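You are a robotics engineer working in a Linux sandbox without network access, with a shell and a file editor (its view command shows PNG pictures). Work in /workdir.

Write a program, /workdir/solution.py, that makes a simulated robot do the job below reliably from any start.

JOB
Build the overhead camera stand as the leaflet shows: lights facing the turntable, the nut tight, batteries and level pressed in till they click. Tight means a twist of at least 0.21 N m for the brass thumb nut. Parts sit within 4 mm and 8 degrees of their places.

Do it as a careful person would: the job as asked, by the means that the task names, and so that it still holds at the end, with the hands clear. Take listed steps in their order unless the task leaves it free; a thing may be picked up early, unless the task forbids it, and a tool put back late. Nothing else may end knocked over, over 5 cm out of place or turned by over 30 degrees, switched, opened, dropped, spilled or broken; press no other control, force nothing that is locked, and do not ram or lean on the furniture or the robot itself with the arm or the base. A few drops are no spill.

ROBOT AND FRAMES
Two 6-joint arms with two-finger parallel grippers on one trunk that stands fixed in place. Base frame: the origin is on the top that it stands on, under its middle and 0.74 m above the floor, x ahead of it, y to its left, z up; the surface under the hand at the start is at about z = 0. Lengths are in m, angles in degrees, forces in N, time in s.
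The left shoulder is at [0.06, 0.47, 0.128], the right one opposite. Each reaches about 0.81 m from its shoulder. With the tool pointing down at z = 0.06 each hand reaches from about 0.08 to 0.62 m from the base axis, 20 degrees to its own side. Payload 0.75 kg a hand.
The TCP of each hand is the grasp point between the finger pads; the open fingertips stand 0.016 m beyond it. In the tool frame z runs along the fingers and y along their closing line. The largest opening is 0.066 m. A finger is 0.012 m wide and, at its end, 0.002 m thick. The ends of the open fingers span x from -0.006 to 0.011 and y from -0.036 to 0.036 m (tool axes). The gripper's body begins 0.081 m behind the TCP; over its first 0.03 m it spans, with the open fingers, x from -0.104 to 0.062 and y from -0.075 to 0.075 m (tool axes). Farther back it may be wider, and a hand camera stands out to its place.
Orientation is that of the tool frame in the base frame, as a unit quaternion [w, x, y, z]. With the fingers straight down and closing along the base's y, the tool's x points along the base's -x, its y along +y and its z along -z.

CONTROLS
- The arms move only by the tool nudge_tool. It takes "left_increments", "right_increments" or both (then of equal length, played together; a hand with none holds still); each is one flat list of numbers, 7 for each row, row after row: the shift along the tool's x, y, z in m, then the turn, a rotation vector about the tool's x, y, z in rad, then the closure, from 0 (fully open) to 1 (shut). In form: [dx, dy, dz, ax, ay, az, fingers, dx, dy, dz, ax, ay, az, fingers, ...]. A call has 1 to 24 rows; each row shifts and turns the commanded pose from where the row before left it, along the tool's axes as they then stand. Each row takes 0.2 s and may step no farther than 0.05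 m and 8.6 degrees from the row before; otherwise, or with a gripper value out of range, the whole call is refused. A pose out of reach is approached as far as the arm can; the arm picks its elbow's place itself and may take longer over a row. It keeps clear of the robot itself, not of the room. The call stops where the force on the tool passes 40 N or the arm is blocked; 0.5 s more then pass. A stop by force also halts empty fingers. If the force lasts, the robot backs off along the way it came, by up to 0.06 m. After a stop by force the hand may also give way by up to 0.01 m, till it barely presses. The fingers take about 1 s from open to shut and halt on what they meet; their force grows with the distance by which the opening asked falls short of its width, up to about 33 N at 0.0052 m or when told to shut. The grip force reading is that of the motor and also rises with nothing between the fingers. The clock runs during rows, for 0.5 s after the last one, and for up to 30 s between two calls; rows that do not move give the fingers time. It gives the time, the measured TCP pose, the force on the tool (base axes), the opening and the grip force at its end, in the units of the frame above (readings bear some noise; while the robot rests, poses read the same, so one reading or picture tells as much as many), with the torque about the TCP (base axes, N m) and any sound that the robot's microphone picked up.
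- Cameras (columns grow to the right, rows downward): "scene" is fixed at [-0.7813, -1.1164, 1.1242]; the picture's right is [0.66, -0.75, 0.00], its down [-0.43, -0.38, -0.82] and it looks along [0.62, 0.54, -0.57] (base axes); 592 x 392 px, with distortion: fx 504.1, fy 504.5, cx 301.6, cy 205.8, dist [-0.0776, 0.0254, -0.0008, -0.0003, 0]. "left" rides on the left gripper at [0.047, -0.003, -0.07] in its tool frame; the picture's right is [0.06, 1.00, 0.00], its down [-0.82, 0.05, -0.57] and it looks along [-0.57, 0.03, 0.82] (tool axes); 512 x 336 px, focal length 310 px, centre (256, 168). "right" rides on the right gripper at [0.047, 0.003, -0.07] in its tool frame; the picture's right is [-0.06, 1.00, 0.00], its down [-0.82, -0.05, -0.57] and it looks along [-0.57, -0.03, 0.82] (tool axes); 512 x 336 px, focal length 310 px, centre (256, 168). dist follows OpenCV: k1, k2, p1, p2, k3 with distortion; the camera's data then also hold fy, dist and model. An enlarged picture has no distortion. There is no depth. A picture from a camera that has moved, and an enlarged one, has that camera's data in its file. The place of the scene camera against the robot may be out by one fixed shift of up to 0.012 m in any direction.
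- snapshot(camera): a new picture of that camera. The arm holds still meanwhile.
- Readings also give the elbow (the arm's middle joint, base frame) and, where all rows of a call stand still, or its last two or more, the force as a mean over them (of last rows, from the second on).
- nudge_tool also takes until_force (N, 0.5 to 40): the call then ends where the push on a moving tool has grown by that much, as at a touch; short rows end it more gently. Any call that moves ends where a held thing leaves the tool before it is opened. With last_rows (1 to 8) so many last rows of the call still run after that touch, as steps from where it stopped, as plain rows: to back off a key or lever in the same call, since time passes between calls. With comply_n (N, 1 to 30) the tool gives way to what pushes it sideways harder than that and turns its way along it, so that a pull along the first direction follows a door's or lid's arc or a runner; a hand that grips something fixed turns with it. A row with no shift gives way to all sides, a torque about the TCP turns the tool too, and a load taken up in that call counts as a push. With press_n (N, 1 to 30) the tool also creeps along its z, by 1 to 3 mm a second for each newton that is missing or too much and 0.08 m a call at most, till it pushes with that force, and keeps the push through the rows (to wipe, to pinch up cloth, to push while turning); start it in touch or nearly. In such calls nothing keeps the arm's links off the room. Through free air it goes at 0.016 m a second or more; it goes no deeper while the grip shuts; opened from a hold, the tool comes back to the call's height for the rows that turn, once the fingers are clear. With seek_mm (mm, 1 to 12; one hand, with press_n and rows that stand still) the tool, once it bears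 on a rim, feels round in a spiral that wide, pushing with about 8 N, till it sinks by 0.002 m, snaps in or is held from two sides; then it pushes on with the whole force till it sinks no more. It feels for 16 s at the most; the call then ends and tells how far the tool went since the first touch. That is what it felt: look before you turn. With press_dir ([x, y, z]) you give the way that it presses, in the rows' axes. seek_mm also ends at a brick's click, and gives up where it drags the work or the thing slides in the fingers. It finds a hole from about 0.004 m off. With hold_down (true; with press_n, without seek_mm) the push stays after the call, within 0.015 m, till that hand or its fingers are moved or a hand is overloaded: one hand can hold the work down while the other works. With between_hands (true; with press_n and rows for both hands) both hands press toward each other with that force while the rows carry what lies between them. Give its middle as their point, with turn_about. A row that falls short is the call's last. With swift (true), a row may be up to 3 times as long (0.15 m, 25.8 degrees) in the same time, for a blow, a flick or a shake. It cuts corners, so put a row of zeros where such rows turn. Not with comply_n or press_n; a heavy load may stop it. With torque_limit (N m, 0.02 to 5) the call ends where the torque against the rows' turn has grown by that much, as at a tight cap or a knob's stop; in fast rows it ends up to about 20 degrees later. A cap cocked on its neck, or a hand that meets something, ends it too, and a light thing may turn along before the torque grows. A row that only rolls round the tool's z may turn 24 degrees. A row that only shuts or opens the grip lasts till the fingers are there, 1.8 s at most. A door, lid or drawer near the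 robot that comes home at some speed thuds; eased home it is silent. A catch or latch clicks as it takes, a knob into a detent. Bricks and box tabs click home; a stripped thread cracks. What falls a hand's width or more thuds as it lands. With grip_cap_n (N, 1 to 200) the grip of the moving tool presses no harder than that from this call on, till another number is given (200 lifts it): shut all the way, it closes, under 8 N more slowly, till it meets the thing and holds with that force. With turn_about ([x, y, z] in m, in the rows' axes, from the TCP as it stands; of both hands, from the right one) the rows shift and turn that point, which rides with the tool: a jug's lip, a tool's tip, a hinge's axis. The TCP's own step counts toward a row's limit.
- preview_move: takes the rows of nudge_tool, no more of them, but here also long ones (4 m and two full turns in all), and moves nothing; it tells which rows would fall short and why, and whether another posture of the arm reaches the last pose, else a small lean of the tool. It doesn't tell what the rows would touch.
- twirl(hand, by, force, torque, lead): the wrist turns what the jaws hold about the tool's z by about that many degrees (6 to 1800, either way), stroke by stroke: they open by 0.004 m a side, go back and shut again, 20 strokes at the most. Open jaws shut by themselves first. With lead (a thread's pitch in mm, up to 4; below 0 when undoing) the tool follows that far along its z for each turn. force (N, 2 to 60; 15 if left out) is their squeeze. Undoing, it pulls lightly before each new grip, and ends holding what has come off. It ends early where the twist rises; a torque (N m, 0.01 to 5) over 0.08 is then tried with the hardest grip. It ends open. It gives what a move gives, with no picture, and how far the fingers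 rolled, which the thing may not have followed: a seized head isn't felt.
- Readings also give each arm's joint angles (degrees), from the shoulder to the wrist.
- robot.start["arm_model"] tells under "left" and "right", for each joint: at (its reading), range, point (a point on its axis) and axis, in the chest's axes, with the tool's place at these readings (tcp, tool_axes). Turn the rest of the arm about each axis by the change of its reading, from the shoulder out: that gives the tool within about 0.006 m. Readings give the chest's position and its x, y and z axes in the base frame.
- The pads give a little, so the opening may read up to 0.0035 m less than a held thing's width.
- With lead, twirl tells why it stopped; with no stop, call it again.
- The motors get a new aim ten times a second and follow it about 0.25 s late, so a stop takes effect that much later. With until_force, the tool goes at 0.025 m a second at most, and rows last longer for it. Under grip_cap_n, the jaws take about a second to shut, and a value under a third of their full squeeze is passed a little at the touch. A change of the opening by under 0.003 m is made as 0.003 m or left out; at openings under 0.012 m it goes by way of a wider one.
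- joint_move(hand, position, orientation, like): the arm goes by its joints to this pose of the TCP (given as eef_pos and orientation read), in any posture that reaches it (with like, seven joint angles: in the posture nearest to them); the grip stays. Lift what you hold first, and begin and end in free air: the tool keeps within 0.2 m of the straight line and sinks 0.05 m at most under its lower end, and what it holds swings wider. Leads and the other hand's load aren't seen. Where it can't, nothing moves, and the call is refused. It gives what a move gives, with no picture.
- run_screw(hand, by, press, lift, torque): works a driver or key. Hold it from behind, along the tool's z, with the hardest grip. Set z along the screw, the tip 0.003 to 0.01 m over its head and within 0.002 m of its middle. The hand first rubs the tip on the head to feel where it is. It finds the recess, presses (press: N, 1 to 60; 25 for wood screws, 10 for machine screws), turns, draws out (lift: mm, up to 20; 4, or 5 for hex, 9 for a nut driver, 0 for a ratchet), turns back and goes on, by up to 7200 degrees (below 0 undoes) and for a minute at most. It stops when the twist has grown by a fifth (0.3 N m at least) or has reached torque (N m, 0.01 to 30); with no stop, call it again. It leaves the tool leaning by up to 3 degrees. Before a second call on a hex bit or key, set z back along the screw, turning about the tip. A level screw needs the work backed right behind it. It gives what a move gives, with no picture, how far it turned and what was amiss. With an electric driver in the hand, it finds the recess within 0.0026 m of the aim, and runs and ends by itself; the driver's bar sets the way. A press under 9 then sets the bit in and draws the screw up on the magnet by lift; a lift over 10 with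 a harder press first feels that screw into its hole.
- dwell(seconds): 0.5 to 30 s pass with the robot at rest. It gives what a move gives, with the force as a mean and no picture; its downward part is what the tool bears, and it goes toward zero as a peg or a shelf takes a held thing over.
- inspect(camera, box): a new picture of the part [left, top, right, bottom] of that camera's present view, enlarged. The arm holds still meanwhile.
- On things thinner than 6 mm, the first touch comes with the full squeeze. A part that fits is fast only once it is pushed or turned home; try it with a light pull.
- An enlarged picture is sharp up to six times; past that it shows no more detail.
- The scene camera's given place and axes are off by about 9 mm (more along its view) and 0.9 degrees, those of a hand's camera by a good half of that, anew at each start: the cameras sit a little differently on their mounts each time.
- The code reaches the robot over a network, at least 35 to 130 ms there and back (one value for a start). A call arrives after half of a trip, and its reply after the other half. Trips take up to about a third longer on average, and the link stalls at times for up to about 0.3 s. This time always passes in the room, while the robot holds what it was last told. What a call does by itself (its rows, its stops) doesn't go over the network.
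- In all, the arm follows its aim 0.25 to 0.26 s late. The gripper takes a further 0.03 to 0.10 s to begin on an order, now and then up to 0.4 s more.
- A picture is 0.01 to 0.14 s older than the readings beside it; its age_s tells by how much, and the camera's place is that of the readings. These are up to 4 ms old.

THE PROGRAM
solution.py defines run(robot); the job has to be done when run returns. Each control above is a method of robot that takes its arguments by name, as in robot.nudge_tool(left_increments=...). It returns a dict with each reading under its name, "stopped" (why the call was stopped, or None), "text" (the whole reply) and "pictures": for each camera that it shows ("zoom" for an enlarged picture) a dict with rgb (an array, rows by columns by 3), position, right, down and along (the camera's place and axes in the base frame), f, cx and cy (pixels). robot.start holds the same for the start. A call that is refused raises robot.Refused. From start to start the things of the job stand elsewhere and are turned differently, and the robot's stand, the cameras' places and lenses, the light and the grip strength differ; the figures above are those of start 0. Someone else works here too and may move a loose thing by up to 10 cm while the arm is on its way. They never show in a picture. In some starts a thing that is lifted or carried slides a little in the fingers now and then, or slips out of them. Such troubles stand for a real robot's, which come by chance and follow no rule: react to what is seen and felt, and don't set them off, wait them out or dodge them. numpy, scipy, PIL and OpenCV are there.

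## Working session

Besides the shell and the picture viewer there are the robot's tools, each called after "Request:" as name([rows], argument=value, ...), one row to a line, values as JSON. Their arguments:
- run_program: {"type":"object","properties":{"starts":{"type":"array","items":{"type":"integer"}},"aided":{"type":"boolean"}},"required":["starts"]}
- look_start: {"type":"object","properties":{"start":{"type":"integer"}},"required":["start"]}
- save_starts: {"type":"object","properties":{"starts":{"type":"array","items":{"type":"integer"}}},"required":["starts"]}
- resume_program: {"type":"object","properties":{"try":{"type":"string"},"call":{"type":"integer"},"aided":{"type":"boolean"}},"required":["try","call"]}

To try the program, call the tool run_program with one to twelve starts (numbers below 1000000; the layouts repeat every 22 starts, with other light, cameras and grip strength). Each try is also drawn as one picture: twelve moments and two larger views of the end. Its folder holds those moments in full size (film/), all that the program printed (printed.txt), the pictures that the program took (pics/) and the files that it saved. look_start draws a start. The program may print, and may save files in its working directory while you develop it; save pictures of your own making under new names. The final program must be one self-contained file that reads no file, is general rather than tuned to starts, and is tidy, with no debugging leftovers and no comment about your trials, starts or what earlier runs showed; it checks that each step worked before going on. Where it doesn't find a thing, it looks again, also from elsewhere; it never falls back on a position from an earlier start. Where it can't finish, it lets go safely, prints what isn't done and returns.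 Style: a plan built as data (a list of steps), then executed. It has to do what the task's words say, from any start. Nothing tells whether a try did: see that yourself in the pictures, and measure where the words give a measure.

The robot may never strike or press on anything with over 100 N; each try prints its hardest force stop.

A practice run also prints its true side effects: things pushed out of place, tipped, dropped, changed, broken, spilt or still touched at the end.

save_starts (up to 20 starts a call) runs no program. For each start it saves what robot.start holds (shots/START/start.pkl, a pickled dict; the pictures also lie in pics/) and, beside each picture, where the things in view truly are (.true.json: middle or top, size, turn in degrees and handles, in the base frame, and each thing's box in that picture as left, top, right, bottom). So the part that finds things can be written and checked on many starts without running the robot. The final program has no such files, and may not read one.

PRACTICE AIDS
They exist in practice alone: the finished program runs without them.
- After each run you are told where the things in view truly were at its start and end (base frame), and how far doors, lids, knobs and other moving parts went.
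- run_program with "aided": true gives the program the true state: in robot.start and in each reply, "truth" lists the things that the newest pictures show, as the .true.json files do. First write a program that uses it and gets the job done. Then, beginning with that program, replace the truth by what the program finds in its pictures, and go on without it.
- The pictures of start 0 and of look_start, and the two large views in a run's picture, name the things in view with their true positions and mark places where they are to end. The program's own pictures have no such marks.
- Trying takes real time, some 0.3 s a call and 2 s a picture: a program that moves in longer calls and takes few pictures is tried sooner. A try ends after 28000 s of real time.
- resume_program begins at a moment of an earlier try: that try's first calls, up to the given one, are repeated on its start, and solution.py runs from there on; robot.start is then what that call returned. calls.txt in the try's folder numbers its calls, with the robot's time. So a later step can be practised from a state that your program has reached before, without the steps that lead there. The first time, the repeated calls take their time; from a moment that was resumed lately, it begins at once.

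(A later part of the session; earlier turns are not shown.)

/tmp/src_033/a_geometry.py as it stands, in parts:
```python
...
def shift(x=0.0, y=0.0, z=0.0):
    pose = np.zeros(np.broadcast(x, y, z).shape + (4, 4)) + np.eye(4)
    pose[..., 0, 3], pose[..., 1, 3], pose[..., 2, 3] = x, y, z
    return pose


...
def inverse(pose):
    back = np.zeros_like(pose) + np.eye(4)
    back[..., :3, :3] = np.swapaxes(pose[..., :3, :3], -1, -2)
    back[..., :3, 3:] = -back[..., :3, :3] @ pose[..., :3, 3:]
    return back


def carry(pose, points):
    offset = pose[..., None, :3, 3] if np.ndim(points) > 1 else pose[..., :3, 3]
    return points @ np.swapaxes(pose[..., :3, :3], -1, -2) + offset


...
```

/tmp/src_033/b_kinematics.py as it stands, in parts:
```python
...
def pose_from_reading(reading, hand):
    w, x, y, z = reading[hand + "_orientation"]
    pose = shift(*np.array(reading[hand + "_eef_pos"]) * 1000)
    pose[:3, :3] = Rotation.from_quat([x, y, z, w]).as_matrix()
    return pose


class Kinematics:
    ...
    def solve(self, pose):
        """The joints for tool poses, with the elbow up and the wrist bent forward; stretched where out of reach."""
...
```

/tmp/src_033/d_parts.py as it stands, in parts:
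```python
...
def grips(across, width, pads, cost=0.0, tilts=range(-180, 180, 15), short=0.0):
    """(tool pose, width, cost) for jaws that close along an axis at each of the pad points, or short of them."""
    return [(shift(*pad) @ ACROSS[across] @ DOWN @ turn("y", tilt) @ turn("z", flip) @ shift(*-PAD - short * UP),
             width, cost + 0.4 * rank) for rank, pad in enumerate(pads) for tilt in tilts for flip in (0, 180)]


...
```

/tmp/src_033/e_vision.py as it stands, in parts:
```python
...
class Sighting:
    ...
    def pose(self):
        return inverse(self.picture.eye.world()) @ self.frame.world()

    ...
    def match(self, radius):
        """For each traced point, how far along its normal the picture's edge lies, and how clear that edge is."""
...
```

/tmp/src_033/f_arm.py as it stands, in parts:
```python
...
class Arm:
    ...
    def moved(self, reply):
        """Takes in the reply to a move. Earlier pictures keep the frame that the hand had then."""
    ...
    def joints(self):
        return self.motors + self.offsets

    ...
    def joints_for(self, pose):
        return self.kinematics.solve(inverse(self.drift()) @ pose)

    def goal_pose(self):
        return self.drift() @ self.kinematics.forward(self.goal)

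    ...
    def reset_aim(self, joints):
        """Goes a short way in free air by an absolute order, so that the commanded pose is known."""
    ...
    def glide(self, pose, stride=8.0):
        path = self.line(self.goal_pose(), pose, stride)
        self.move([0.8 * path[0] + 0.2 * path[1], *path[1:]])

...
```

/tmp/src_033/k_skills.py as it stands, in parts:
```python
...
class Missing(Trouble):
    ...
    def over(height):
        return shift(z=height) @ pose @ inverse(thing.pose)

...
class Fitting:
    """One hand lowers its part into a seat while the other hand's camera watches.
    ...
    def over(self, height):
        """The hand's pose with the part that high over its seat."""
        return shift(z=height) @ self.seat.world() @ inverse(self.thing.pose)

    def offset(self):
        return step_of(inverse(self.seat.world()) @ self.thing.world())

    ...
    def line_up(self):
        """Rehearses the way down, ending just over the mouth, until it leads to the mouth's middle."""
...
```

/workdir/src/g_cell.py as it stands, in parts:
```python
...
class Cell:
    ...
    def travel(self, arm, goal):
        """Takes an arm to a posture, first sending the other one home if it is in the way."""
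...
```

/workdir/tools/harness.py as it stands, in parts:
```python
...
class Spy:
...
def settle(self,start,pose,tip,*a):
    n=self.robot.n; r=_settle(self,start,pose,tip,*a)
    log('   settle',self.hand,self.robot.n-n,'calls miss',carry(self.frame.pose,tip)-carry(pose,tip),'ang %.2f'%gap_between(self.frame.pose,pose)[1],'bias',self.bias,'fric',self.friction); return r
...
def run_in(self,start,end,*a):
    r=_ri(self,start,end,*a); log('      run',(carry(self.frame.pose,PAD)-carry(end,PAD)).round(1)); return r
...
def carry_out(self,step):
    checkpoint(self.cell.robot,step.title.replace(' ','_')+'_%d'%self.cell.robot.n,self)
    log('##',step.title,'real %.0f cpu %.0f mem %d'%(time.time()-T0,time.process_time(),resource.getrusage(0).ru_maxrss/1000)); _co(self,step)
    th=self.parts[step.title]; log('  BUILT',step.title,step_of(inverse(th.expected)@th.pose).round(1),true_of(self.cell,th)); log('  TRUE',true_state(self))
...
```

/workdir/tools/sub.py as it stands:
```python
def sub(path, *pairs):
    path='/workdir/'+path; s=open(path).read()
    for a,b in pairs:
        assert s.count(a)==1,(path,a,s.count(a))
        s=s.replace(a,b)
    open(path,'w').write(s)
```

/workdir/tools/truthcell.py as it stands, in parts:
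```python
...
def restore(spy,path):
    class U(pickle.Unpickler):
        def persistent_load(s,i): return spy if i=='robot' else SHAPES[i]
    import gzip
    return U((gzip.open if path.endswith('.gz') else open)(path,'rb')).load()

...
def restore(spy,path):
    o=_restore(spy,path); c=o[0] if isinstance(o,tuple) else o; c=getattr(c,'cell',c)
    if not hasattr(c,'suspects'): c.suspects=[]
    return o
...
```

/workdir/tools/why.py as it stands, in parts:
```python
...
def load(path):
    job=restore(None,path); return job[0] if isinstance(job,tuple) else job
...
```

```bash
cd /workdir; grep -n -A7 -e '^LEVEL' -e '^BRACKET' src/d_parts.py | cut -c1-200; for k in 88 89 90 91 92 93 94 96 98 99; do echo "-- $k"; sed -n '/## level/,$p' runs/033_start$k/log.txt | grep -B1 -E -e '^   (wiggle|enter|lower|release|line_up)' -e '  take' | grep -v -e '^--' -e settle -e ' see' -e '^##' -e '^==' | sed 's/ F .*//;s/call [0-9]* //;s/  */ /g' | tr '\n' '|' | cut -c1-1100; echo; done
```

```text
126:BRACKET = Kind("camera arm", [BLUE], Shape(
127-    box(30, 96, (0, 12), at=(0, 32), holes=[box(14.75, 14.75, (-1, 30))]),
128-    cylinder(25, (12, 17), at=(0, 50), holes=[cylinder(18.95, (0, 30), at=(0, 50))]),
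129-    *(box(64, 50, z, at=(0, 105), holes=[cylinder(bore, (-1, 30), at=(0, 105))])
130-      for z, bore in (((0, 10.5), 31.6), ((10.5, 12), 35.2))),
131-    *socket(57.6, 39.5, 2.85, (12, 18), 1.5, at=(0, 105))), 1,
132-    grips("x", 30, [(0, 64, 6), (0, 32, 6)], short=2) + grips("z", 12, [(0, 24, 6), (0, 71, 6)], 3))
133-NUT_FLATS = 27
--
144:LEVEL = Kind("bubble level", [LIME, LIME_GLARE], Shape(
145-    cylinder(18, (0, 16), fillet=1), spacing=0.7, marks=[mark(cylinder(ring, (15, 16))) for ring in (8.15, 4.04)]),
146-    12, grips("y", 18, [(0, 0, 11.5)]) + grips("y", 18, [(0, 0, 8)], 1, range(-180, 180, 30)), rests=[np.eye(4), LYING])
147-BLOCK = Kind("post block", [WOOD], Shape(box(160, 60, (0, 30), holes=[
148-    box(hole, hole, (6, 40), at=(x, 0)) for x, hole in ((-55, 16.8), (0, 24.9), (55, 16.8))]), spacing=1.5), 2)
149-RACK = Kind("card rack", [WOOD], Shape(box(80, 170, (0, 26), holes=[
150-    box(wide, 8, (6, 40), at=(0, y)) for y, wide in ((-66, 52.5), (-22, 52.5), (22, 63.8), (66, 63.8))]), spacing=1.5))
151-LEAFLET = Kind("leaflet", [WHITE], Shape(taper((-210, 210, 0, 3, 0), (-210, 210, 135, 138, 265)),
-- 88
 take bubble level right to seat tilt 15 pad [-0. 0. 12.] call 1001| line_up off [-0.1 -1.8 8.8 -0.3 0.1 -0.3]| line_up off [-0.2 -1.4 8.3 -0.2 -0. -0.1]| look off [ 0.2 0.7 -0. 0.7 0.7 0.2]| enter off [ 0.2 0.7 -0. 0.7 0.7 0.2]| lower off [ 0.2 0.7 -0. 0.7 0.7 0.2]| look off [ 0.2 0.2 1.6 -0.4 -1.2 0. ]| release off [ 0.2 0.2 1.6 -0.4 -1.2 0. ]|

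-- 89
 take bubble level right to seat tilt 15 pad [ 0. 0. 11.] call 1335| line_up off [-0.4 -0.3 8.2 0.1 -0. -0.5]| look off [ 0.2 -0.3 1.2 -0.3 -0.3 0.1]| enter off [ 0.2 -0.3 1.2 -0.3 -0.3 0.1]| lower off [ 0.2 -0.3 1.2 -0.3 -0.3 0.1]| look off [ 0.1 0. 1.4 -0.1 0.3 -0. ]| release off [ 0.1 0. 1.4 -0.1 0.3 -0. ]|

-- 90
 take bubble level right to seat tilt 15 pad [ 0. 0. 11.] call 1267| line_up off [-0.1 -0.4 9.5 -0. 0.1 -0.3]| run [-0.4 0.2 2.9]| wiggle off [-0.6 -0.1 2.7 -0.2 -0.2 0.1]| look off [ 0. -0.5 2.7 -0.6 0.9 0. ]| enter off [ 0. -0.5 2.7 -0.6 0.9 0. ]| lower off [ 0. -0.5 2.7 -0.6 0.9 0. ]| look off [-0.2 0.2 1.3 -0.3 0.2 -0. ]| release off [-0.2 0.2 1.3 -0.3 0.2 -0. ]|

-- 91
 take bubble level right to seat tilt 15 pad [-0. 0. 11.] call 1381| line_up off [ 0.5 -0.3 8.5 -0. -0.2 0.1]| run [ 0.4 -0. 2.8]| wiggle off [-0.8 -0.1 3. -0.3 0.1 0.3]| look off [-0.5 -0.1 1.7 -0.7 0.5 -0.2]| enter off [-0.5 -0.1 1.7 -0.7 0.5 -0.2]| lower off [-0.5 -0.1 1.7 -0.7 0.5 -0.2]| look off [ 0.3 -0.1 1.5 0.1 -0.7 -0. ]| release off [ 0.3 -0.1 1.5 0.1 -0.7 -0. ]|

-- 92
 take bubble level right to table tilt 0 pad [ 0. 0. 12.] call 1254| take bubble level left to seat tilt 0 pad [ 0. 0. 12.] call 1279| line_up off [-0.1 -0.3 8.6 0.1 -0. -0.1]| look off [ 0.3 0.2 2. -0.1 0.5 -0.1]| enter off [ 0.3 0.2 2. -0.1 0.5 -0.1]| lower off [ 0.3 0.2 2. -0.1 0.5 -0.1]| look off [-0.2 0.1 1.3 0.1 -0.5 0. ]| release off [-0.2 0.1 1.3 0.1 -0.5 0. ]|

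-- 93
 take bubble level right to seat tilt 30 pad [ 0. 0. 12.] call 1204| line_up off [-0.2 -0.6 9.1 0.1 -0.2 -0. ]| run [ 0.3 -0.1 2.7]| wiggle off [-0.5 0.6 3. 0. 0.2 0.2]| look off [-0.1 0.4 3.1 0.2 -0.4 0.2]| enter off [-0.1 0.4 3.1 0.2 -0.4 0.2]| lower off [-0.1 0.4 3.1 0.2 -0.4 0.2]| look off [-0.3 0. 1.4 0.3 -0.2 0. ]| release off [-0.3 0. 1.4 0.3 -0.2 0. ]|

-- 94
 take bubble level right to seat tilt 15 pad [-0. 0. 12.] call 1406| line_up off [ 0.3 -0.6 9.1 -0.1 -0. -0.1]| look off [-0.4 0.1 1.1 -0.3 0.2 -0.1]| enter off [-0.4 0.1 1.1 -0.3 0.2 -0.1]| lower off [-0.4 0.1 1.1 -0.3 0.2 -0.1]| look off [ 0.2 0.3 1.4 0.1 -0.2 -0. ]| release off [ 0.2 0.3 1.4 0.1 -0.2 -0. ]|

-- 96
 take bubble level right to seat tilt 30 pad [ 0. 0. 11.] call 1298| line_up off [-0.4 0.3 8.7 -0.1 0.1 0.1]| run [0.5 0.8 4.6]| wiggle off [ 2.9 -2. 5.2 -0.4 -0.8 0.3]| line_up off [-0.3 -0.4 9.2 0.2 -0.1 -0. ]| run [-0.1 1.2 5.4]| wiggle off [ 1.2 -2.4 5.6 -0.5 -0.5 0.1]| line_up off [-0. 0.3 9.5 0. 0.1 -0.1]| run [-0.3 0.7 4.9]| wiggle off [ 2.5 -1.9 5.1 -0.4 -0.6 0.3]| line_up off [-0. -0.1 10.1 -0. 0.1 -0.1]| run [0.1 0.5 4.8]| wiggle off [ 2.1 -3.3 5. -0.5 -0.6 0. ]| line_up off [ 0. -0.1 9.3 -0.2 0.2 -0.2]| run [0.4 1. 5.1]| wiggle off [ 4.7 -1.5 5.4 -0.4 -0.5 0.4]| take bubble level right to seat tilt 45 pad [ 0. 0. 12.] call 1439| line_up off [-0.3 0.2 10. -0.1 -0.2 -0. ]| run [-0.1 2. 5.2]| wiggle off [ 1. -0.1 5.3 -0.3 -0.2 0.2]| line_up off [-0.3 0.2 7.2 -0.1 0.1 -0. ]| run [0.3 2.4 5.4]| wiggle off [ 1.8 1.1 5.3 0.1 -0.5 0.3]| line_up off [-0.3 -0.7 9.2 -0.1 -0. -0. ]| run [0.6 2.4 5.3]| wiggle off [ 0.7 0.2 5.5 -0.3 -0.6 0.1]| line_up off [-0.2 0.2 9.6 -0.1 0.1 0.1]| run [-0.2 3.1 5.1]| wiggle off [ 0.8 0.5 5.2 -0. -0.6 -0. ]| line_up off [-0.5 0.4 10.5 0.1 -0.1 0.2]| r

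-- 98
 take bubble level right to seat tilt 15 pad [ 0. 0. 11.] call 1304| line_up off [-0.2 -0. 8.6 -0.2 0. 0.2]| run [-0.2 0.5 3.3]| wiggle off [-0. 0. 3.3 -0.2 -0.1 0.1]| look off [-0.3 -0.1 3.2 0.4 0.7 0.1]| enter off [-0.3 -0.1 3.2 0.4 0.7 0.1]| lower off [-0.3 -0.1 3.2 0.4 0.7 0.1]| look off [-0.1 0.2 1.4 -0.3 0.1 -0. ]| release off [-0.1 0.2 1.4 -0.3 0.1 -0. ]|

-- 99
 take bubble level right to seat tilt 15 pad [-0. 0. 12.] call 1012| line_up off [ 1.4 -2.4 8.8 0.1 -0. 0.3]| run [-0.5 -0.1 2.7]| wiggle off [ 1.9 -0.4 2.5 -0.2 -0.3 0.3]| look off [ 0.2 -0.4 2.5 0.6 -0.2 0.6]| enter off [ 0.2 -0.4 2.5 0.6 -0.2 0.6]| lower off [ 0.2 -0.4 2.5 0.6 -0.2 0.6]| look off [-0.3 0.1 1.8 -0.8 -0.3 -0. ]| release off [-0.3 0.1 1.8 -0.8 -0.3 -0. ]|
```

```bash
cd /workdir; grep -c wiggle runs/033_start*/log.txt; for k in 88 89 90 91 92 93 94 96 98 99; do awk -v k=$k '/^## /{t=$2" "$3} /^   line_up/{n[t]++} END{s=k":"; for(x in n) if(n[x]>1) s=s" "x"="n[x]; print s}' runs/033_start$k/log.txt; done; ls runs/033_start96/see11[3-4].jpg
```

```text
runs/033_start88/log.txt:0
runs/033_start89/log.txt:8
runs/033_start90/log.txt:4
runs/033_start91/log.txt:7
runs/033_start92/log.txt:4
runs/033_start93/log.txt:5
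runs/033_start94/log.txt:2
runs/033_start96/log.txt:17
runs/033_start98/log.txt:6
runs/033_start99/log.txt:5
88: level real=2
89:
90:
91:
92:
93:
94: left diffuser=2
96: level real=11
98: black card=2
99: camera real=2 left diffuser=2
runs/033_start96/see113.jpg
runs/033_start96/see114.jpg
```

View /workdir/runs/033_start96/see113.jpg

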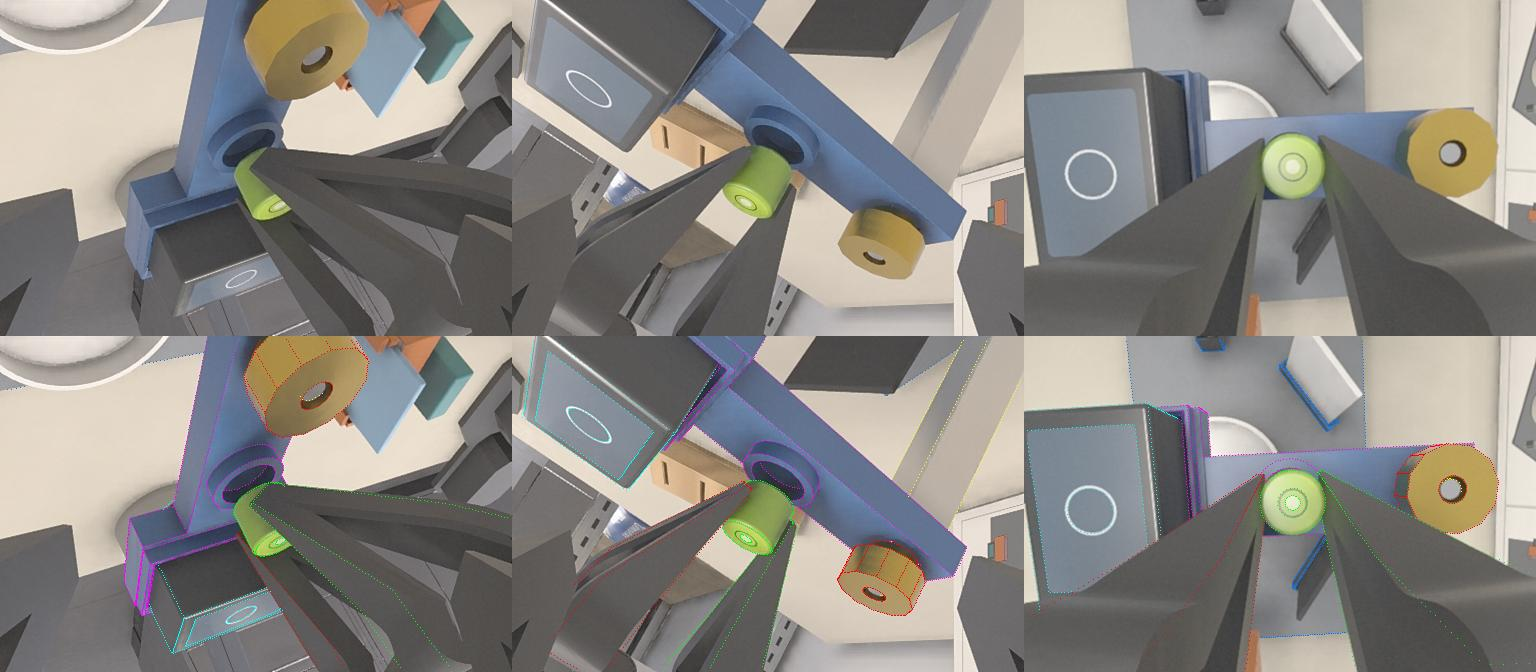

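```bash
cd /workdir; cat tools/dev_full.py; cat > solution.py <<'E'
import sys; sys.path.insert(0,'/workdir/tools')
from harness import *
import harness, core
def enter(self):
    self.cell.travel(self.arm, self.arm.kinematics.solve(self.over(self.mouth + 30)))
    self.line_up(); arm=self.arm
    for dy in (-1.6,-.8,0,.8,1.6):
        row=[]
        for dx in (-1.6,-.8,0,.8,1.6):
            s=shift(dx,dy)
            arm.run_in(s@self.over(self.mouth+22),s@self.over(self.mouth+1.5)); a=self.offset()[:3]; arm.glide(s@self.over(self.mouth+22))
            arm.run_in(s@self.over(self.mouth+22),s@self.over(self.inside)); row.append('%s>%s'%(a.round(1),self.offset()[:3].round(1)))
            arm.glide(shift(z=self.mouth+22-self.inside)@arm.goal_pose())
        print(dy,*row)
    for dx,dy in((2,0),(0,2),(-2,0),(0,-2)):
        s=shift(dx,dy); arm.run_in(s@self.over(self.mouth+22),s@self.over(self.mouth-1)); a=self.offset()[:3]
        r=arm.robot.nudge_tool(**{arm.hand+'_increments':[0,0,0,0,0,0,1]*3},press_n=6,seek_mm=4,press_dir=(-arm.frame.pose[2,:3]).tolist()); arm.moved(r)
        print('seek',a.round(1),self.offset()[:3].round(1),[l for l in r['text'].split('\n') if not l.startswith(('left_','right_','chest'))])
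        arm.aim,arm.goal,arm.adrift=pose_from_reading(r,arm.hand),arm.joints(),True
        arm.glide(shift(z=25)@arm.goal_pose()); arm.reset_aim(arm.joints_for(self.over(self.mouth+30))); arm.settle(self.over(27),self.over(9),self.thing.pose[:3,3],.6,5)
    raise SystemExit
core.Fitting.enter=enter
def run(robot):
    spy=Spy(robot,1298); job=restore(spy,'/workdir/runs/033_start96/cp_level_1298.pkl'); JOB[0]=job
    try: job.carry_out(PLAN[-1])
    except SystemExit: pass
E
```

```text
import os; os.environ['OMP_NUM_THREADS']=os.environ['OPENBLAS_NUM_THREADS']='1'
import sys; sys.path.insert(0,'/workdir/tools')
from harness import dev_run as run
```

Request:
resume_program(try="033_start96", call=1298)

```text
start 96: the program ran to its end; ended at 2610 s after 222 calls; force stops 0; side effects: rig level is still touched; picture: runs/034_start96/film.png
truly, at the start (base frame, m): stand base middle [0.301, 0.082, 0.031], turned -90.0 degrees; turntable middle [0.184, -0.179, 0.014], turned -121.0 degrees; camera column middle [0.325, 0.53, 0.1], turned -80.0 degrees; camera arm middle [0.173, 0.291, 0.009], turned -90.0 degrees; small camera middle [0.451, -0.115, 0.025], turned -108.0 degrees; light post middle [0.271, 0.521, 0.046], turned -80.0 degrees; panel light middle [0.469, 0.254, 0.025], turned 177.0 degrees; daylight diffuser middle [0.333, -0.354, 0.038], turned -69.0 degrees; light post middle [0.379, 0.54, 0.046], turned -80.0 degrees; panel light middle [0.352, 0.392, 0.025], turned 145.0 degrees; daylight diffuser middle [0.374, -0.339, 0.038], turned -69.0 degrees; white bounce card middle [0.415, -0.323, 0.049], turned -69.0 degrees; black bounce card middle [0.456, -0.307, 0.049], turned -69.0 degrees; brass thumb nut middle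 [0.163, 0.184, 0.008], turned 129.0 degrees; bubble level middle [0.443, 0.016, 0.008], turned -21.0 degrees; light battery middle [0.51, 0.404, 0.007], turned -124.0 degrees
truly, at the end (base frame, m): stand base middle [0.301, 0.082, 0.031], turned -90.0 degrees; turntable middle [0.274, 0.083, 0.025], turned 59.0 degrees; camera column middle [0.378, 0.081, 0.105], turned -180.0 degrees; camera arm middle [0.319, 0.08, 0.179], turned -90.0 degrees; small camera middle [0.272, 0.08, 0.185], turned -90.0 degrees; panel light middle [0.274, -0.053, 0.1], turned -180.0 degrees; daylight diffuser middle [0.274, -0.033, 0.115], turned 0.0 degrees; light post middle [0.274, 0.208, 0.051], turned -90.0 degrees; panel light middle [0.273, 0.218, 0.1], turned 0.0 degrees; daylight diffuser middle [0.273, 0.198, 0.115], turned 0.0 degrees; white bounce card middle [0.356, 0.157, 0.053], turned 125.0 degrees; black bounce card middle [0.351, 0.013, 0.053], turned -125.0 degrees; brass thumb nut middle [0.376, 0.08, 0.192], turned -52.0 degrees; bubble level middle [0.325, 0.083, 0.201], turned -22.0 degrees; light battery middle [0.273, 0.236, 0.113], turned -180.0 degrees; light battery middle [0.274, -0.072, 0.113], turned 180.0 degrees
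-1.6 [-1.9  0.6  7. ]>[-0.7  1.5  5.1] [-1.3  1.   7.7]>[0.1 0.1 5. ] [-2.3 -0.4  7.4]>[-1.8 -0.2  5.1] [-2.6 -1.2  7.1]>[-1.8 -0.9  5.1] [-1.2 -2.5  6.5]>[-2.2 -2.1  5. ]
-0.8 [-0.9  1.2  5.9]>[-0.7  0.2  5.3] [-1.4 -0.6  6.2]>[-1.2 -1.1  5.2] [-1.8 -1.2  6.5]>[-0.4 -2.1  4.8] [-2.1 -2.1  5.8]>[-1.6 -2.5  5. ] [-2.2 -3.1  6.4]>[-1.7 -2.8  5.2]
0 [-0.6 -0.1  6.9]>[-1.  -0.1  5.1] [-1.4 -1.   6.3]>[-1.4 -0.4  5. ] [-1.8 -1.7  5.6]>[-1.6 -1.8  5. ] [-2.4 -3.   6.1]>[-2.  -2.6  5. ] [-2.7 -3.7  5.2]>[-2.1 -4.3  5.1]
0.8 [-1.4 -0.5  5.4]>[-1.8 -0.1  5.1] [-2.4 -0.9  5.5]>[-1.6 -0.5  5. ] [-2.2 -2.1  5. ]>[-2.4 -1.4  5.3] [-2.4 -2.4  5.7]>[-1.3 -2.1  5. ] [-2.3 -3.2  5.3]>[-1.  -2.2  5. ]
1.6 [-0.2  0.3  5.1]>[0.3 0.8 5. ] [-1.  -0.7  6.2]>[-0.3  0.3  4.9] [-0.9 -0.9  5.1]>[-1.4 -1.3  4.8] [-1.4 -2.4  5. ]>[-0.2 -2.3  5.1] [-0.4 -2.5  5.4]>[-0.6 -3.2  5.2]
seek [-1.2 -2.1  5. ] [ 1.8 -3.   4.7] ['t: 2517.3', "right joints allow a turn about the tool's z of: [30.0, -310.0]", 'the right tool went since the first touch: [0.0006, 0.0021, -0.0005]']
seek [2.  0.4 5.4] [ 4.  -0.5  4.9] ['t: 2549.6', "right joints allow a turn about the tool's z of: [30.0, -320.0]", 'the right tool went since the first touch: [0.0004, 0.0007, -0.0007]']
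seek [0.4 2.2 5.3] [3.1 1.7 5. ] ['t: 2578.7', "right joints allow a turn about the tool's z of: [30.0, -320.0]", 'the right tool went since the first touch: [0.0001, 0.0015, -0.0006]']
seek [-2.5 -0.4  5.2] [-7.4 -4.   4.5] ['t: 2605.0', "right joints allow a turn about the tool's z of: [30.0, -310.0]", 'the right tool went since the first touch: [0.0036, -0.0061, -0.0007]']
```

```bash
cd /workdir; export OMP_NUM_THREADS=1; cat tools/truthcell.py | head -30; grep -n -B1 -A12 '^PAD\|^FINGERS' src/d_parts.py | cut -c1-170 | head -50; sed -n '/## level/,$p' runs/033_start96/log.txt | head -12 | cut -c1-330
```

```text
"""dev: build a Cell from truth lists"""
import sys; sys.path.insert(0,'/workdir/tools')
from core import *
KINDS={k.name:k for k in list(globals().values()) if isinstance(k,Kind)}
class FakeRobot:
    def __init__(s,start): s.start=start
def merge(lists):
    T=[]
    for L in lists:
        for t in L:
            if not any(u['name']==t['name'] and np.linalg.norm(np.subtract(u['centre'],t['centre']))<.01 for u in T): T.append(t)
    return T
def saved_truth(k): return merge([json.load(open(f))['things'] for f in glob.glob(f'/workdir/shots/{k}/pics/*.true.json')])
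def truth_pose(t):
    kind=KINDS[t['name']]; c=np.array(t['centre'])*1000; R=turn('z',t['yaw']+(180 if kind in(LIGHT,BRACKET) else 0))
    if kind is BATTERY and t['tilt']>45: R=R@LYING
    m=kind.shape.middle.copy()
    if kind is BASE: m[2]=30.5
    return shift(*c)@R@shift(*-m)
def fill(cell,T):
    by=lambda n:[t for t in T if t['name']==n]
    def add(kind,pose,parent=None):
        th=Thing(kind,pose)
        if parent: th.anchor(pose,spread((1,1,.3,1.5,1.5,2)),parent)
        else: th.lie_at(pose)
        cell.things.append(th); return th
    for t in T:
        k=KINDS.get(t['name'])
        if k in(BASE,TURNTABLE,LIGHT,BATTERY,BRACKET,NUT,CAMERA,LEVEL):
            P=truth_pose(t); P[2,3]=k.resting(np.block([[P[:3,:3],np.zeros((3,1))],[np.zeros(3),1]]))[2,3] if k is not BASE else 0
2-
3:PAD, TIP = np.array([[3.6, 0.0, 11.0], [3.6, 0.0, 15.6]])
4-TIP_EDGES = {-1: TIP + [4.8, 0, 0], 1: TIP - [4.8, 0, 0]}  # the lower edge of the fingers' end, for each sense of tilt
5-WIDEST = 66.0
6-FINGER_CUTS = [(-20, 20, 6, 24, -81), (-29, 29, 6, 24, -54), (-17.8, 17.9, 4.4, 21.2, -30),
7-               (-7.6, 12.1, 1.6, 9.3, -2), (-1.2, 8.5, -0.1, 1.9, 15.6)]
8-
9-
10-def finger(side):
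11-    cuts = [(x0, x1, side * y0, side * y1, z) for x0, x1, y0, y1, z in FINGER_CUTS]
12-    return Shape(*map(taper, cuts, cuts[1:]))
13-
14-
15:FINGERS = {side: finger(side) for side in (-1, 1)}
16-HAND = Shape(box(44, 150, (-105, -78)), box(56, 56, (-165, -105)), box(84, 48, (-140, -86), at=(-66, 0)),
17-             box(42, 30, (-105, -68), at=(42, 0)), box(60, 80, (-225, -165)), spacing=8)
18-LOWER_ARM = Shape(box(40, 40, (40, 170)), box(60, 80, (170, 325)), box(70, 90, (-40, 40)), spacing=8)
19-TOP_ARM = Shape(box(30, 30, (70, 270)), box(50, 80, (-40, 70)), box(100, 90, (270, 330), at=(35, 0)), spacing=8)
20-FOOT = Shape(cylinder(120, (0, 75)), cylinder(205, (0, 14)), box(110, 110, (0, 70), at=(-140, 0)), spacing=8)
21-MAST = Shape(cylinder(105, (0, 105)), taper((-20, 30, -22, 22, 90), (-180, -130, -22, 22, 560)),
22-             box(130, 130, (540, 760), at=(-120, 0)), spacing=8)
23-FINGER_CLOUDS = {side: list(map(skin, shape.solids, (14, 11, 7, 4), (5, 3, 1, 0))) for side, shape in FINGERS.items()}
24-HAND_CLOUDS = [skin(solid, 16, 7) for solid in HAND.solids]
25-LOWER_ARM_CLOUDS = [skin(solid, 24, 12) for solid in LOWER_ARM.solids]
26-TOP_ARM_CLOUDS = [skin(solid, 24, 12) for solid in TOP_ARM.solids[::2]]
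27-
## level real 4341 cpu 338 mem 247
  take bubble level right to seat tilt 30 pad [ 0.  0. 11.] call 1298
   see 110 0.4s level 0.86/545 d[-0.6, -0.8, -0.0, -0.1, 0.1, -0.0] base 0.90/457 d[-0.1, -0.1, 0.0, 0.0, 0.0, 0.0] eyes [[0.9, -0.3, -1.4, 0.1, 0.1, 0.0]]
      run [3.4 0.5 2.8]
      run [ 1.5  0.9 -0. ]
      run [ 0.1 -0.5  0.4]
   settle right 6 calls miss [ 0.12 -0.54  0.37] ang 0.31 bias [ 0.01 -0.26 -2.42 -0.15  0.88  0.28] fric [0.25 0.94 0.69 0.22 0.13 0.31]
   see 111 0.8s level 0.89/280 d[-0.2, -0.8, 0.0, -0.0, -0.0, 0.0] base 0.84/478 d[-0.2, -0.3, -0.0, -0.0, 0.0, 0.1] eyes [[-0.2, 0.9, -1.2, -0.0, -0.3, 0.1]]
      run [-0.2  0.4  0.2]
  took gap 16.400000000000002
      run [ 0.  -1.7 -1. ]
      run [-0.5  0.4  1.4]
```

```bash
cd /workdir; export OMP_NUM_THREADS=1; cat > /tmp/lv.py <<'E'
import sys; sys.path.insert(0,'/workdir/tools')
from why import *
import gzip,re
for k in (88,89,90,91,92,93,94,96,98,99):
    d=f'/workdir/runs/033_start{k}'; L=open(d+'/log.txt').read().split('## level',1)[1].split('\n'); out=[]; last=None
    for l in L:
        m=re.match(r'   see (\d+)',l)
        if m: last=int(m[1])
        if l.startswith('  take'): out.append(l.split('to ')[1].split(' call')[0]); done=False
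        if l.startswith('   line_up') and not done:
            done=True
            cell=restore(None,gzip.open(f'{d}/see{last:03d}.pkl.gz'))[0]
            arm=next(a for a in cell.arms if a.held); g=inverse(arm.held.pose)
            out.append('PAD %s tips %s'%(carry(g,PAD).round(1),np.round([carry(g,e)[2] for e in TIP_EDGES.values()],1)))
    print(k,out)
E
grep -n -A8 'def restore' tools/truthcell.py; sed -i 's/def restore(robot,path):/def restore(robot,path):/' tools/truthcell.py; grep -n -A14 '^def grips' src/*.py | cut -c1-190
```

```text
47:def restore(spy,path):
48-    class U(pickle.Unpickler):
49-        def persistent_load(s,i): return spy if i=='robot' else SHAPES[i]
50-    import gzip
51-    return U((gzip.open if path.endswith('.gz') else open)(path,'rb')).load()
52-
53-_restore=restore
54:def restore(spy,path):
55-    o=_restore(spy,path); c=o[0] if isinstance(o,tuple) else o; c=getattr(c,'cell',c)
56-    if not hasattr(c,'suspects'): c.suspects=[]
57-    return o
58-Arm.trail=[PARKED]
src/d_parts.py:61:def grips(across, width, pads, cost=0.0, tilts=range(-180, 180, 15), short=0.0):
src/d_parts.py-62-    """(tool pose, width, cost) for jaws that close along an axis at each of the pad points, or short of them."""
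src/d_parts.py-63-    return [(shift(*pad) @ ACROSS[across] @ DOWN @ turn("y", tilt) @ turn("z", flip) @ shift(*-PAD - short * UP),
src/d_parts.py-64-             width, cost + 0.4 * rank) for rank, pad in enumerate(pads) for tilt in tilts for flip in (0, 180)]
src/d_parts.py-65-
src/d_parts.py-66-
src/d_parts.py-67-class Kind:
src/d_parts.py-68-    """A kind of thing. It looks the same after each of its twins; it may be set down in each of its rests."""
src/d_parts.py-69-
src/d_parts.py-70-    def __init__(self, name, paints, shape, folds=1, holds=(), rests=(np.eye(4),), either_end=False):
src/d_parts.py-71-        self.name, self.paints, self.shape, self.tumbles = name, paints, shape, bool(holds)
src/d_parts.py-72-        self.twins = turn("z", np.arange(folds) * 360 / folds)
src/d_parts.py-73-        if either_end:
src/d_parts.py-74-            self.twins = np.concatenate([self.twins, self.twins @ shift(z=shape.high[2]) @ turn("y", 180)])
src/d_parts.py-75-        self.rests = [self.resting(rest) for rest in rests]
```

```bash
cd /workdir; export OMP_NUM_THREADS=1; sed -i "s/restore(None,gzip.open(f'{d}\/see{last:03d}.pkl.gz'))/restore(None,f'{d}\/see{last:03d}.pkl.gz')/" /tmp/lv.py; python3 /tmp/lv.py; sed -n 96,150p src/d_parts.py | cut -c1-200
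```

```text
88 ['seat tilt 15 pad [-0.  0. 12.]', 'PAD [-0.7 -0.  11.7] tips [8.5 6. ]']
89 ['seat tilt 15 pad [ 0.  0. 11.]', 'PAD [ 0.1  0.1 11.1] tips [7.9 5.4]']
90 ['seat tilt 15 pad [ 0.  0. 11.]', 'PAD [ 0.7  0.  11.9] tips [8.6 6.2]']
91 ['seat tilt 15 pad [-0.  0. 11.]', 'PAD [-0.   0.9 10.3] tips [7.1 4.6]']
92 ['table tilt 0 pad [ 0.  0. 12.]', 'seat tilt 0 pad [ 0.  0. 12.]', 'PAD [-0.  -0.4 11.1] tips [6.5 6.5]']
93 ['seat tilt 30 pad [ 0.  0. 12.]', 'PAD [-2.2  1.5  9. ] tips [2.6 7.4]']
94 ['seat tilt 15 pad [-0.  0. 12.]', 'PAD [0.6 0.  9.6] tips [6.3 4. ]']
96 ['seat tilt 30 pad [ 0.  0. 11.]', 'PAD [ 1.7 -0.1  7.6] tips [5.8 1.2]', 'seat tilt 45 pad [ 0.  0. 12.]', 'PAD [ 5.4 -0.1  6.9] tips [0.3 6.9]', 'seat tilt 30 pad [ 0.  0. 11.]', 'PAD [-0.6 -0.  11.2] tips [9.7 4.8]']
98 ['seat tilt 15 pad [ 0.  0. 11.]', 'PAD [-0.8  0.3  7.8] tips [4.4 2.2]']
99 ['seat tilt 15 pad [-0.  0. 12.]', 'PAD [ 1.5 -0.2  8.6] tips [5.3 2.9]']

LYING = turn("x", 90)
PIN, PLATE_TOP = (0, -27.5), 11
BASE = Kind("stand base", [SLATE, BLACK], Shape(
    box(299.4, 204.4, (3, 11), fillet=0.3), cylinder(10, (11, 17), at=PIN),
    *socket(20.65, 20.65, 2.95, (11, 61), 1.5, at=(0, 77.5)),
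    *(solid for side in (-1, 1) for solid in socket(12.75, 12.75, 2.85, (11, 36), 1.5, at=(side * 125, -27.5))
      + socket(61.9, 5.1, 2.95, (11, 25), 1.5, at=(side * 72, 52.5), yaw=-side * 35)),
    spacing=1.5, marks=[mark(cylinder(6, (17, 19), at=PIN))]), rests=())
TURNTABLE = Kind("turntable", [WHITE], Shape(
    cylinder(110, (10, 28), holes=[cylinder(103.6, (13, 40))], fillet=0.3), cylinder(30, (0, 10)), spacing=1.5),
    24, grips("y", 3.2, [(0, 53.4, 20)], tilts=range(-30, 31, 15)) + grips("y", 30, [(0, 0, 2.5)], 1, (150, 165, 180)))
WHITE_CARD = sheet_of("white bounce card", WHITE, 60, 85)
BLACK_CARD = sheet_of("black bounce card", BLACK, 60, 85)
DIFFUSER = sheet_of("daylight diffuser", SKY, 48, 64)
POST = Kind("light post", [STEEL], Shape(box(12, 12, (0, 80), fillet=0.7)), 4,
            grips("y", 12, [(0, 0, z) for z in (62, 42, 22, 8)], short=2.5), rests=[LYING], either_end=True)
LIGHT = Kind("panel light", [ORANGE], Shape(
    box(56, 26, (0, 50), fillet=0.6), *socket(31.3, 15.05, 2.9, (0, 12, 36), 1.5, at=(0, -23.5)),
    box(56.4, 8.4, (0, 5.2), at=(0, 17.2)),
    *(solid for side in (-1, 1) for solid in (box(2.4, 3.8, (5.2, 40), at=(side * 27, 16.9)),
                                              box(7.9, 2.6, (5.2, 40), at=(side * 24.25, 20.1))))),
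    1, grips("x", 56, [(0, -1, 28)]) + grips("z", 50, [(0, 0, 25)], 1))
BATTERY = Kind("light battery", [TEAL], Shape(box(30, 14, (0, 56), fillet=1)), 2,
               grips("x", 30, [(0, 0, 43), (0, 0, 28)], short=2.5) + grips("y", 14, [(0, 0, 43)], 2)
               + grips("z", 56, [(0, 0, 28)], 3, short=2.5),
               rests=[np.eye(4), LYING], either_end=True)
COLUMN = Kind("camera column", [STEEL], Shape(
    box(20, 20, (0, 161.5), fillet=0.8), box(14.2, 14.2, (161.5, 172.6), fillet=0.5),
    cylinder(7.8, (172.6, 187), fillet=0.8)), 4, grips("y", 20, [(0, 0, z) for z in (142, 110, 80)]), rests=[LYING])
BRACKET = Kind("camera arm", [BLUE], Shape(
    box(30, 96, (0, 12), at=(0, 32), holes=[box(14.75, 14.75, (-1, 30))]),
    cylinder(25, (12, 17), at=(0, 50), holes=[cylinder(18.95, (0, 30), at=(0, 50))]),
    *(box(64, 50, z, at=(0, 105), holes=[cylinder(bore, (-1, 30), at=(0, 105))])
      for z, bore in (((0, 10.5), 31.6), ((10.5, 12), 35.2))),
    *socket(57.6, 39.5, 2.85, (12, 18), 1.5, at=(0, 105))), 1,
    grips("x", 30, [(0, 64, 6), (0, 32, 6)], short=2) + grips("z", 12, [(0, 24, 6), (0, 71, 6)], 3))
NUT_FLATS = 27
NUT = Kind("brass thumb nut", [BRASS, BRASS_GLARE], Shape(
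    prism(14 * turn("z", np.arange(15, 360, 30))[:, :2, 0], (5, 16), holes=[cylinder(8.5, (-1, 20))]),
    cylinder(18, (0, 5), holes=[cylinder(8.5, (-1, 20))]), spacing=0.7), 12,
    grips("y", NUT_FLATS, [(0, 0, 10.5)]) + grips("y", NUT_FLATS, [(0, 0, 8)], 1, range(-180, 180, 30)),
    rests=[np.eye(4), LYING])
CAMERA = Kind("small camera", [BLACK, SCREEN], Shape(
    box(56, 38, (22, 50), fillet=2), cylinder(28.7, (0, 22)),
    marks=[mark(cylinder(12.6, (49, 50))), mark(box(44.9, 29.3, (49, 50)))]), 2,
    grips("y", 38, [(0, 0, 38)]) + grips("x", 56, [(0, 0, 38)], 0.6) + grips("z", 50, [(0, 0, 25)], 3),
    rests=[np.eye(4), LYING, turn("y", 90)])
LEVEL = Kind("bubble level", [LIME, LIME_GLARE], Shape(
    cylinder(18, (0, 16), fillet=1), spacing=0.7, marks=[mark(cylinder(ring, (15, 16))) for ring in (8.15, 4.04)]),
    12, grips("y", 18, [(0, 0, 11.5)]) + grips("y", 18, [(0, 0, 8)], 1, range(-180, 180, 30)), rests=[np.eye(4), LYING])
BLOCK = Kind("post block", [WOOD], Shape(box(160, 60, (0, 30), holes=[
    box(hole, hole, (6, 40), at=(x, 0)) for x, hole in ((-55, 16.8), (0, 24.9), (55, 16.8))]), spacing=1.5), 2)
RACK = Kind("card rack", [WOOD], Shape(box(80, 170, (0, 26), holes=[
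    box(wide, 8, (6, 40), at=(0, y)) for y, wide in ((-66, 52.5), (-22, 52.5), (22, 63.8), (66, 63.8))]), spacing=1.5))
```

```bash
cd /workdir; export OMP_NUM_THREADS=1; cat > /tmp/e3.py <<'E'
import sys; sys.path.insert(0,'/workdir/tools')
from sub import sub
sub('src/d_parts.py',('grips("y", 18, [(0, 0, 11.5)])','grips("y", 18, [(0, 0, 13.5)])'))
E
python3 /tmp/e3.py; grep -n -A6 '^def sheet_of' src/d_parts.py; grep -h 'BUILT .* card' runs/033_start*/log.txt | cut -c1-130; for k in 88 89 90 91 92 93 94 96 98 99; do grep TRUE runs/033_start$k/log.txt | grep -o '[wb]card [^ ]*' | sed 's/card.*\///' | tr '\n' ' '; echo; done; python3 - <<'E'
import json,glob
for f in glob.glob('/workdir/shots/0/pics/*scene*.true.json'):
    j=json.load(open(f)); print([k for k in j]); 
    for t in j['things']:
        if 'card' in t['name']: print(t)
E
```

```text
89:def sheet_of(name, paint, wide, high):
90-    pads = [(x * (wide / 2 - 9), 0, high - drop) for drop, across in ((8, (0, 1, -1)), (30, (1, -1))) for x in across]
91-    by_edges = [grip for slant in range(-30, 31, 15) for grip in grips(
92-        "x", wide, [(0, 0, share * high) for share in (0.5, 0.65, 0.35)], 3, [90 + slant], 4 + 0.09 * abs(slant))]
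93-    return Kind(name, [paint], Shape(box(wide, 4, (0, high), fillet=0.4)), 2,
94-                grips("y", 4, pads, tilts=range(-120, 121, 15)) + by_edges, rests=(), either_end=True)
95-
  BUILT white card [ 0.8  0.5  0.   0.7  0.  -0.1] true [10.3  2.4 -1.5] tilt 1 yaw -53.0
  BUILT black card [ 0.4 -0.2  0.  -3.7  0.   0.1] true [10.7  2.5 -1.4] tilt 4 yaw 57.0
  BUILT white card [ 0.8  0.3  0.   4.   0.1 -0.1] true [-1.3 -1.1 -0.6] tilt 4 yaw 57.0
  BUILT black card [-0.1 -0.3  0.1  0.   0.1  0.1] true [-1.1 -1.3 -0.8] tilt 0 yaw -13.0
  BUILT white card [-0.9  0.4  0.   4.2 -0.1  0.1] true [ 2.7 -1.9  0.1] tilt 4 yaw 123.0
  BUILT black card [-0.4 -0.4  0.2  0.1  0.5 -0.2] true [ 2.4 -1.1 -0.3] tilt 0 yaw -127.0
  BUILT white card [ 0.2 -0.2  0.  -0.1  0.1 -0.1] true [-8.9 -1.9  1. ] tilt 0 yaw -126.0
  BUILT black card [-0.7 -0.5  0.  -5.8 -0.2 -0.1] true [-9.  -3.1  0.3] tilt 6 yaw 164.0
  BUILT white card [-0.5  0.4  0.   3.2  0.2 -0.3] true [ 6.4 -1.3 -0.5] tilt 3 yaw -55.0
  BUILT black card [-0.7 -0.1  0.   0.1  0.  -0.3] true [ 4.1 -0.6 -0.5] tilt 0 yaw -125.0
  BUILT white card [-0.8 -0.1  0.1  2.   0.1 -0.1] true [ 1.2  2.2 -0.1] tilt 2 yaw 122.0
  BUILT black card [ 0.6  0.4  0.   4.3  0.1 -0.4] true [-0.3  2.7 -0.9] tilt 4 yaw 52.0
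  BUILT white card [ 0.8 -0.   0.   0.1  0.1 -0.1] true [ 4.9 -2.1  0.2] tilt 0 yaw 125.0
  BUILT black card [ 0.5 -0.4  0.5 -5.7  0.1 -0. ] true [ 5.1 -1.  -1. ] tilt 6 yaw 55.0
  BUILT white card [-0.5 -0.5  0.3 -5.5 -0.   0.2] true [ 1.6 -1.7 -2.1] tilt 6 yaw 125.0
  BUILT black card [-0.7  0.9  0.   6.1  0.  -0. ] true [ 1.1 -1.4 -1.7] tilt 6 yaw -125.0
  BUILT white card [ 0.2 -0.6  0.  -5.9 -0.  -0.1] true [ 1.6  1.6 -1.9] tilt 6 yaw -59.0
  BUILT black card [-0.8 -0.1  0.   0.1  0.  -0.1] true [ 2.1  1.4 -1.1] tilt 0 yaw -129.0
  BUILT white card [-0.8  0.3  0.   3.3 -0.1 -0.3] true [-1.3 -1.2 -0.2] tilt 3 yaw 125.0
  BUILT black card [-0.1  0.5  0.   0.   0.1 -0. ] true [-3.9 -1.5 -0.2] tilt 0 yaw -125.0
w1 w0 b4 w0 b4 w0 b4 w0 b4 w0 b4 w0 b4 w0 b4 w0 w0 b4 w0 b4 w0 b4 w0 b5 w0 b5 
w4 w4 b0 w5 b0 w5 b0 w6 b0 w6 b0 w6 b0 w6 b0 w6 b0 w6 b0 w6 b0 w6 b0 w6 b0 w6 b0 w6 b0 
w4 w4 b0 w4 b6 w4 b6 w4 b6 w4 b6 w4 b6 w5 b6 w5 b6 w5 b6 w5 b6 w5 b6 w6 b6 w6 b6 w6 b6 
w0 w0 b6 w0 b6 w0 b6 w0 b6 w0 b6 w0 b6 w0 b6 w0 b6 w0 b6 w0 b6 w0 b6 w0 b6 w0 b6 w0 b6 
w3 w3 b0 w3 b6 w3 b6 w3 b6 w3 b6 w3 b6 w4 b6 w4 b6 w5 b6 w5 b6 w5 b6 w6 b6 w6 b6 w6 b6 
w2 w2 b4 w2 b4 w2 b4 w2 b4 w2 b4 w2 b4 w2 b4 w2 b5 w2 b5 w2 b5 w2 b5 w2 b6 w2 b6 w2 b6 
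w0 w6 b6 w6 b6 w6 b6 w6 b6 w6 b6 w6 b6 w6 b6 w6 b6 w6 b6 w6 b6 w6 b6 w6 b6 w6 b6 w6 b6 
w6 w6 b6 w6 b6 w6 b6 w6 b6 w6 b6 w6 b6 w6 b6 w6 b6 w6 b6 w6 b6 w6 b6 w6 b6 w6 b6 w6 b6 
w6 w6 b0 w6 b6 w6 b6 w6 b6 w6 b6 w6 b6 w6 b6 w6 b6 w6 b6 w6 b6 w6 b6 w6 b6 w6 b6 w6 b6 
w3 w4 b0 w4 b0 w4 b0 w5 b0 w5 b0 w6 b0 w6 b0 w6 b0 w6 b0 w6 b0 w6 b0 w6 b0 w6 b0 
['time_s', 'things']
{'name': 'white bounce card', 'centre': [0.358, -0.388, 0.049], 'size': [0.06, 0.004, 0.085], 'yaw': -66.0, 'tilt': 0, 'foot_top_z': [0.006, 0.091], 'box': [362, 224, 380, 243]}
{'name': 'black bounce card', 'centre': [0.398, -0.37, 0.049], 'size': [0.06, 0.004, 0.085], 'yaw': -66.0, 'tilt': 0, 'foot_top_z': [0.006, 0.091], 'box': [365, 217, 383, 235]}
```

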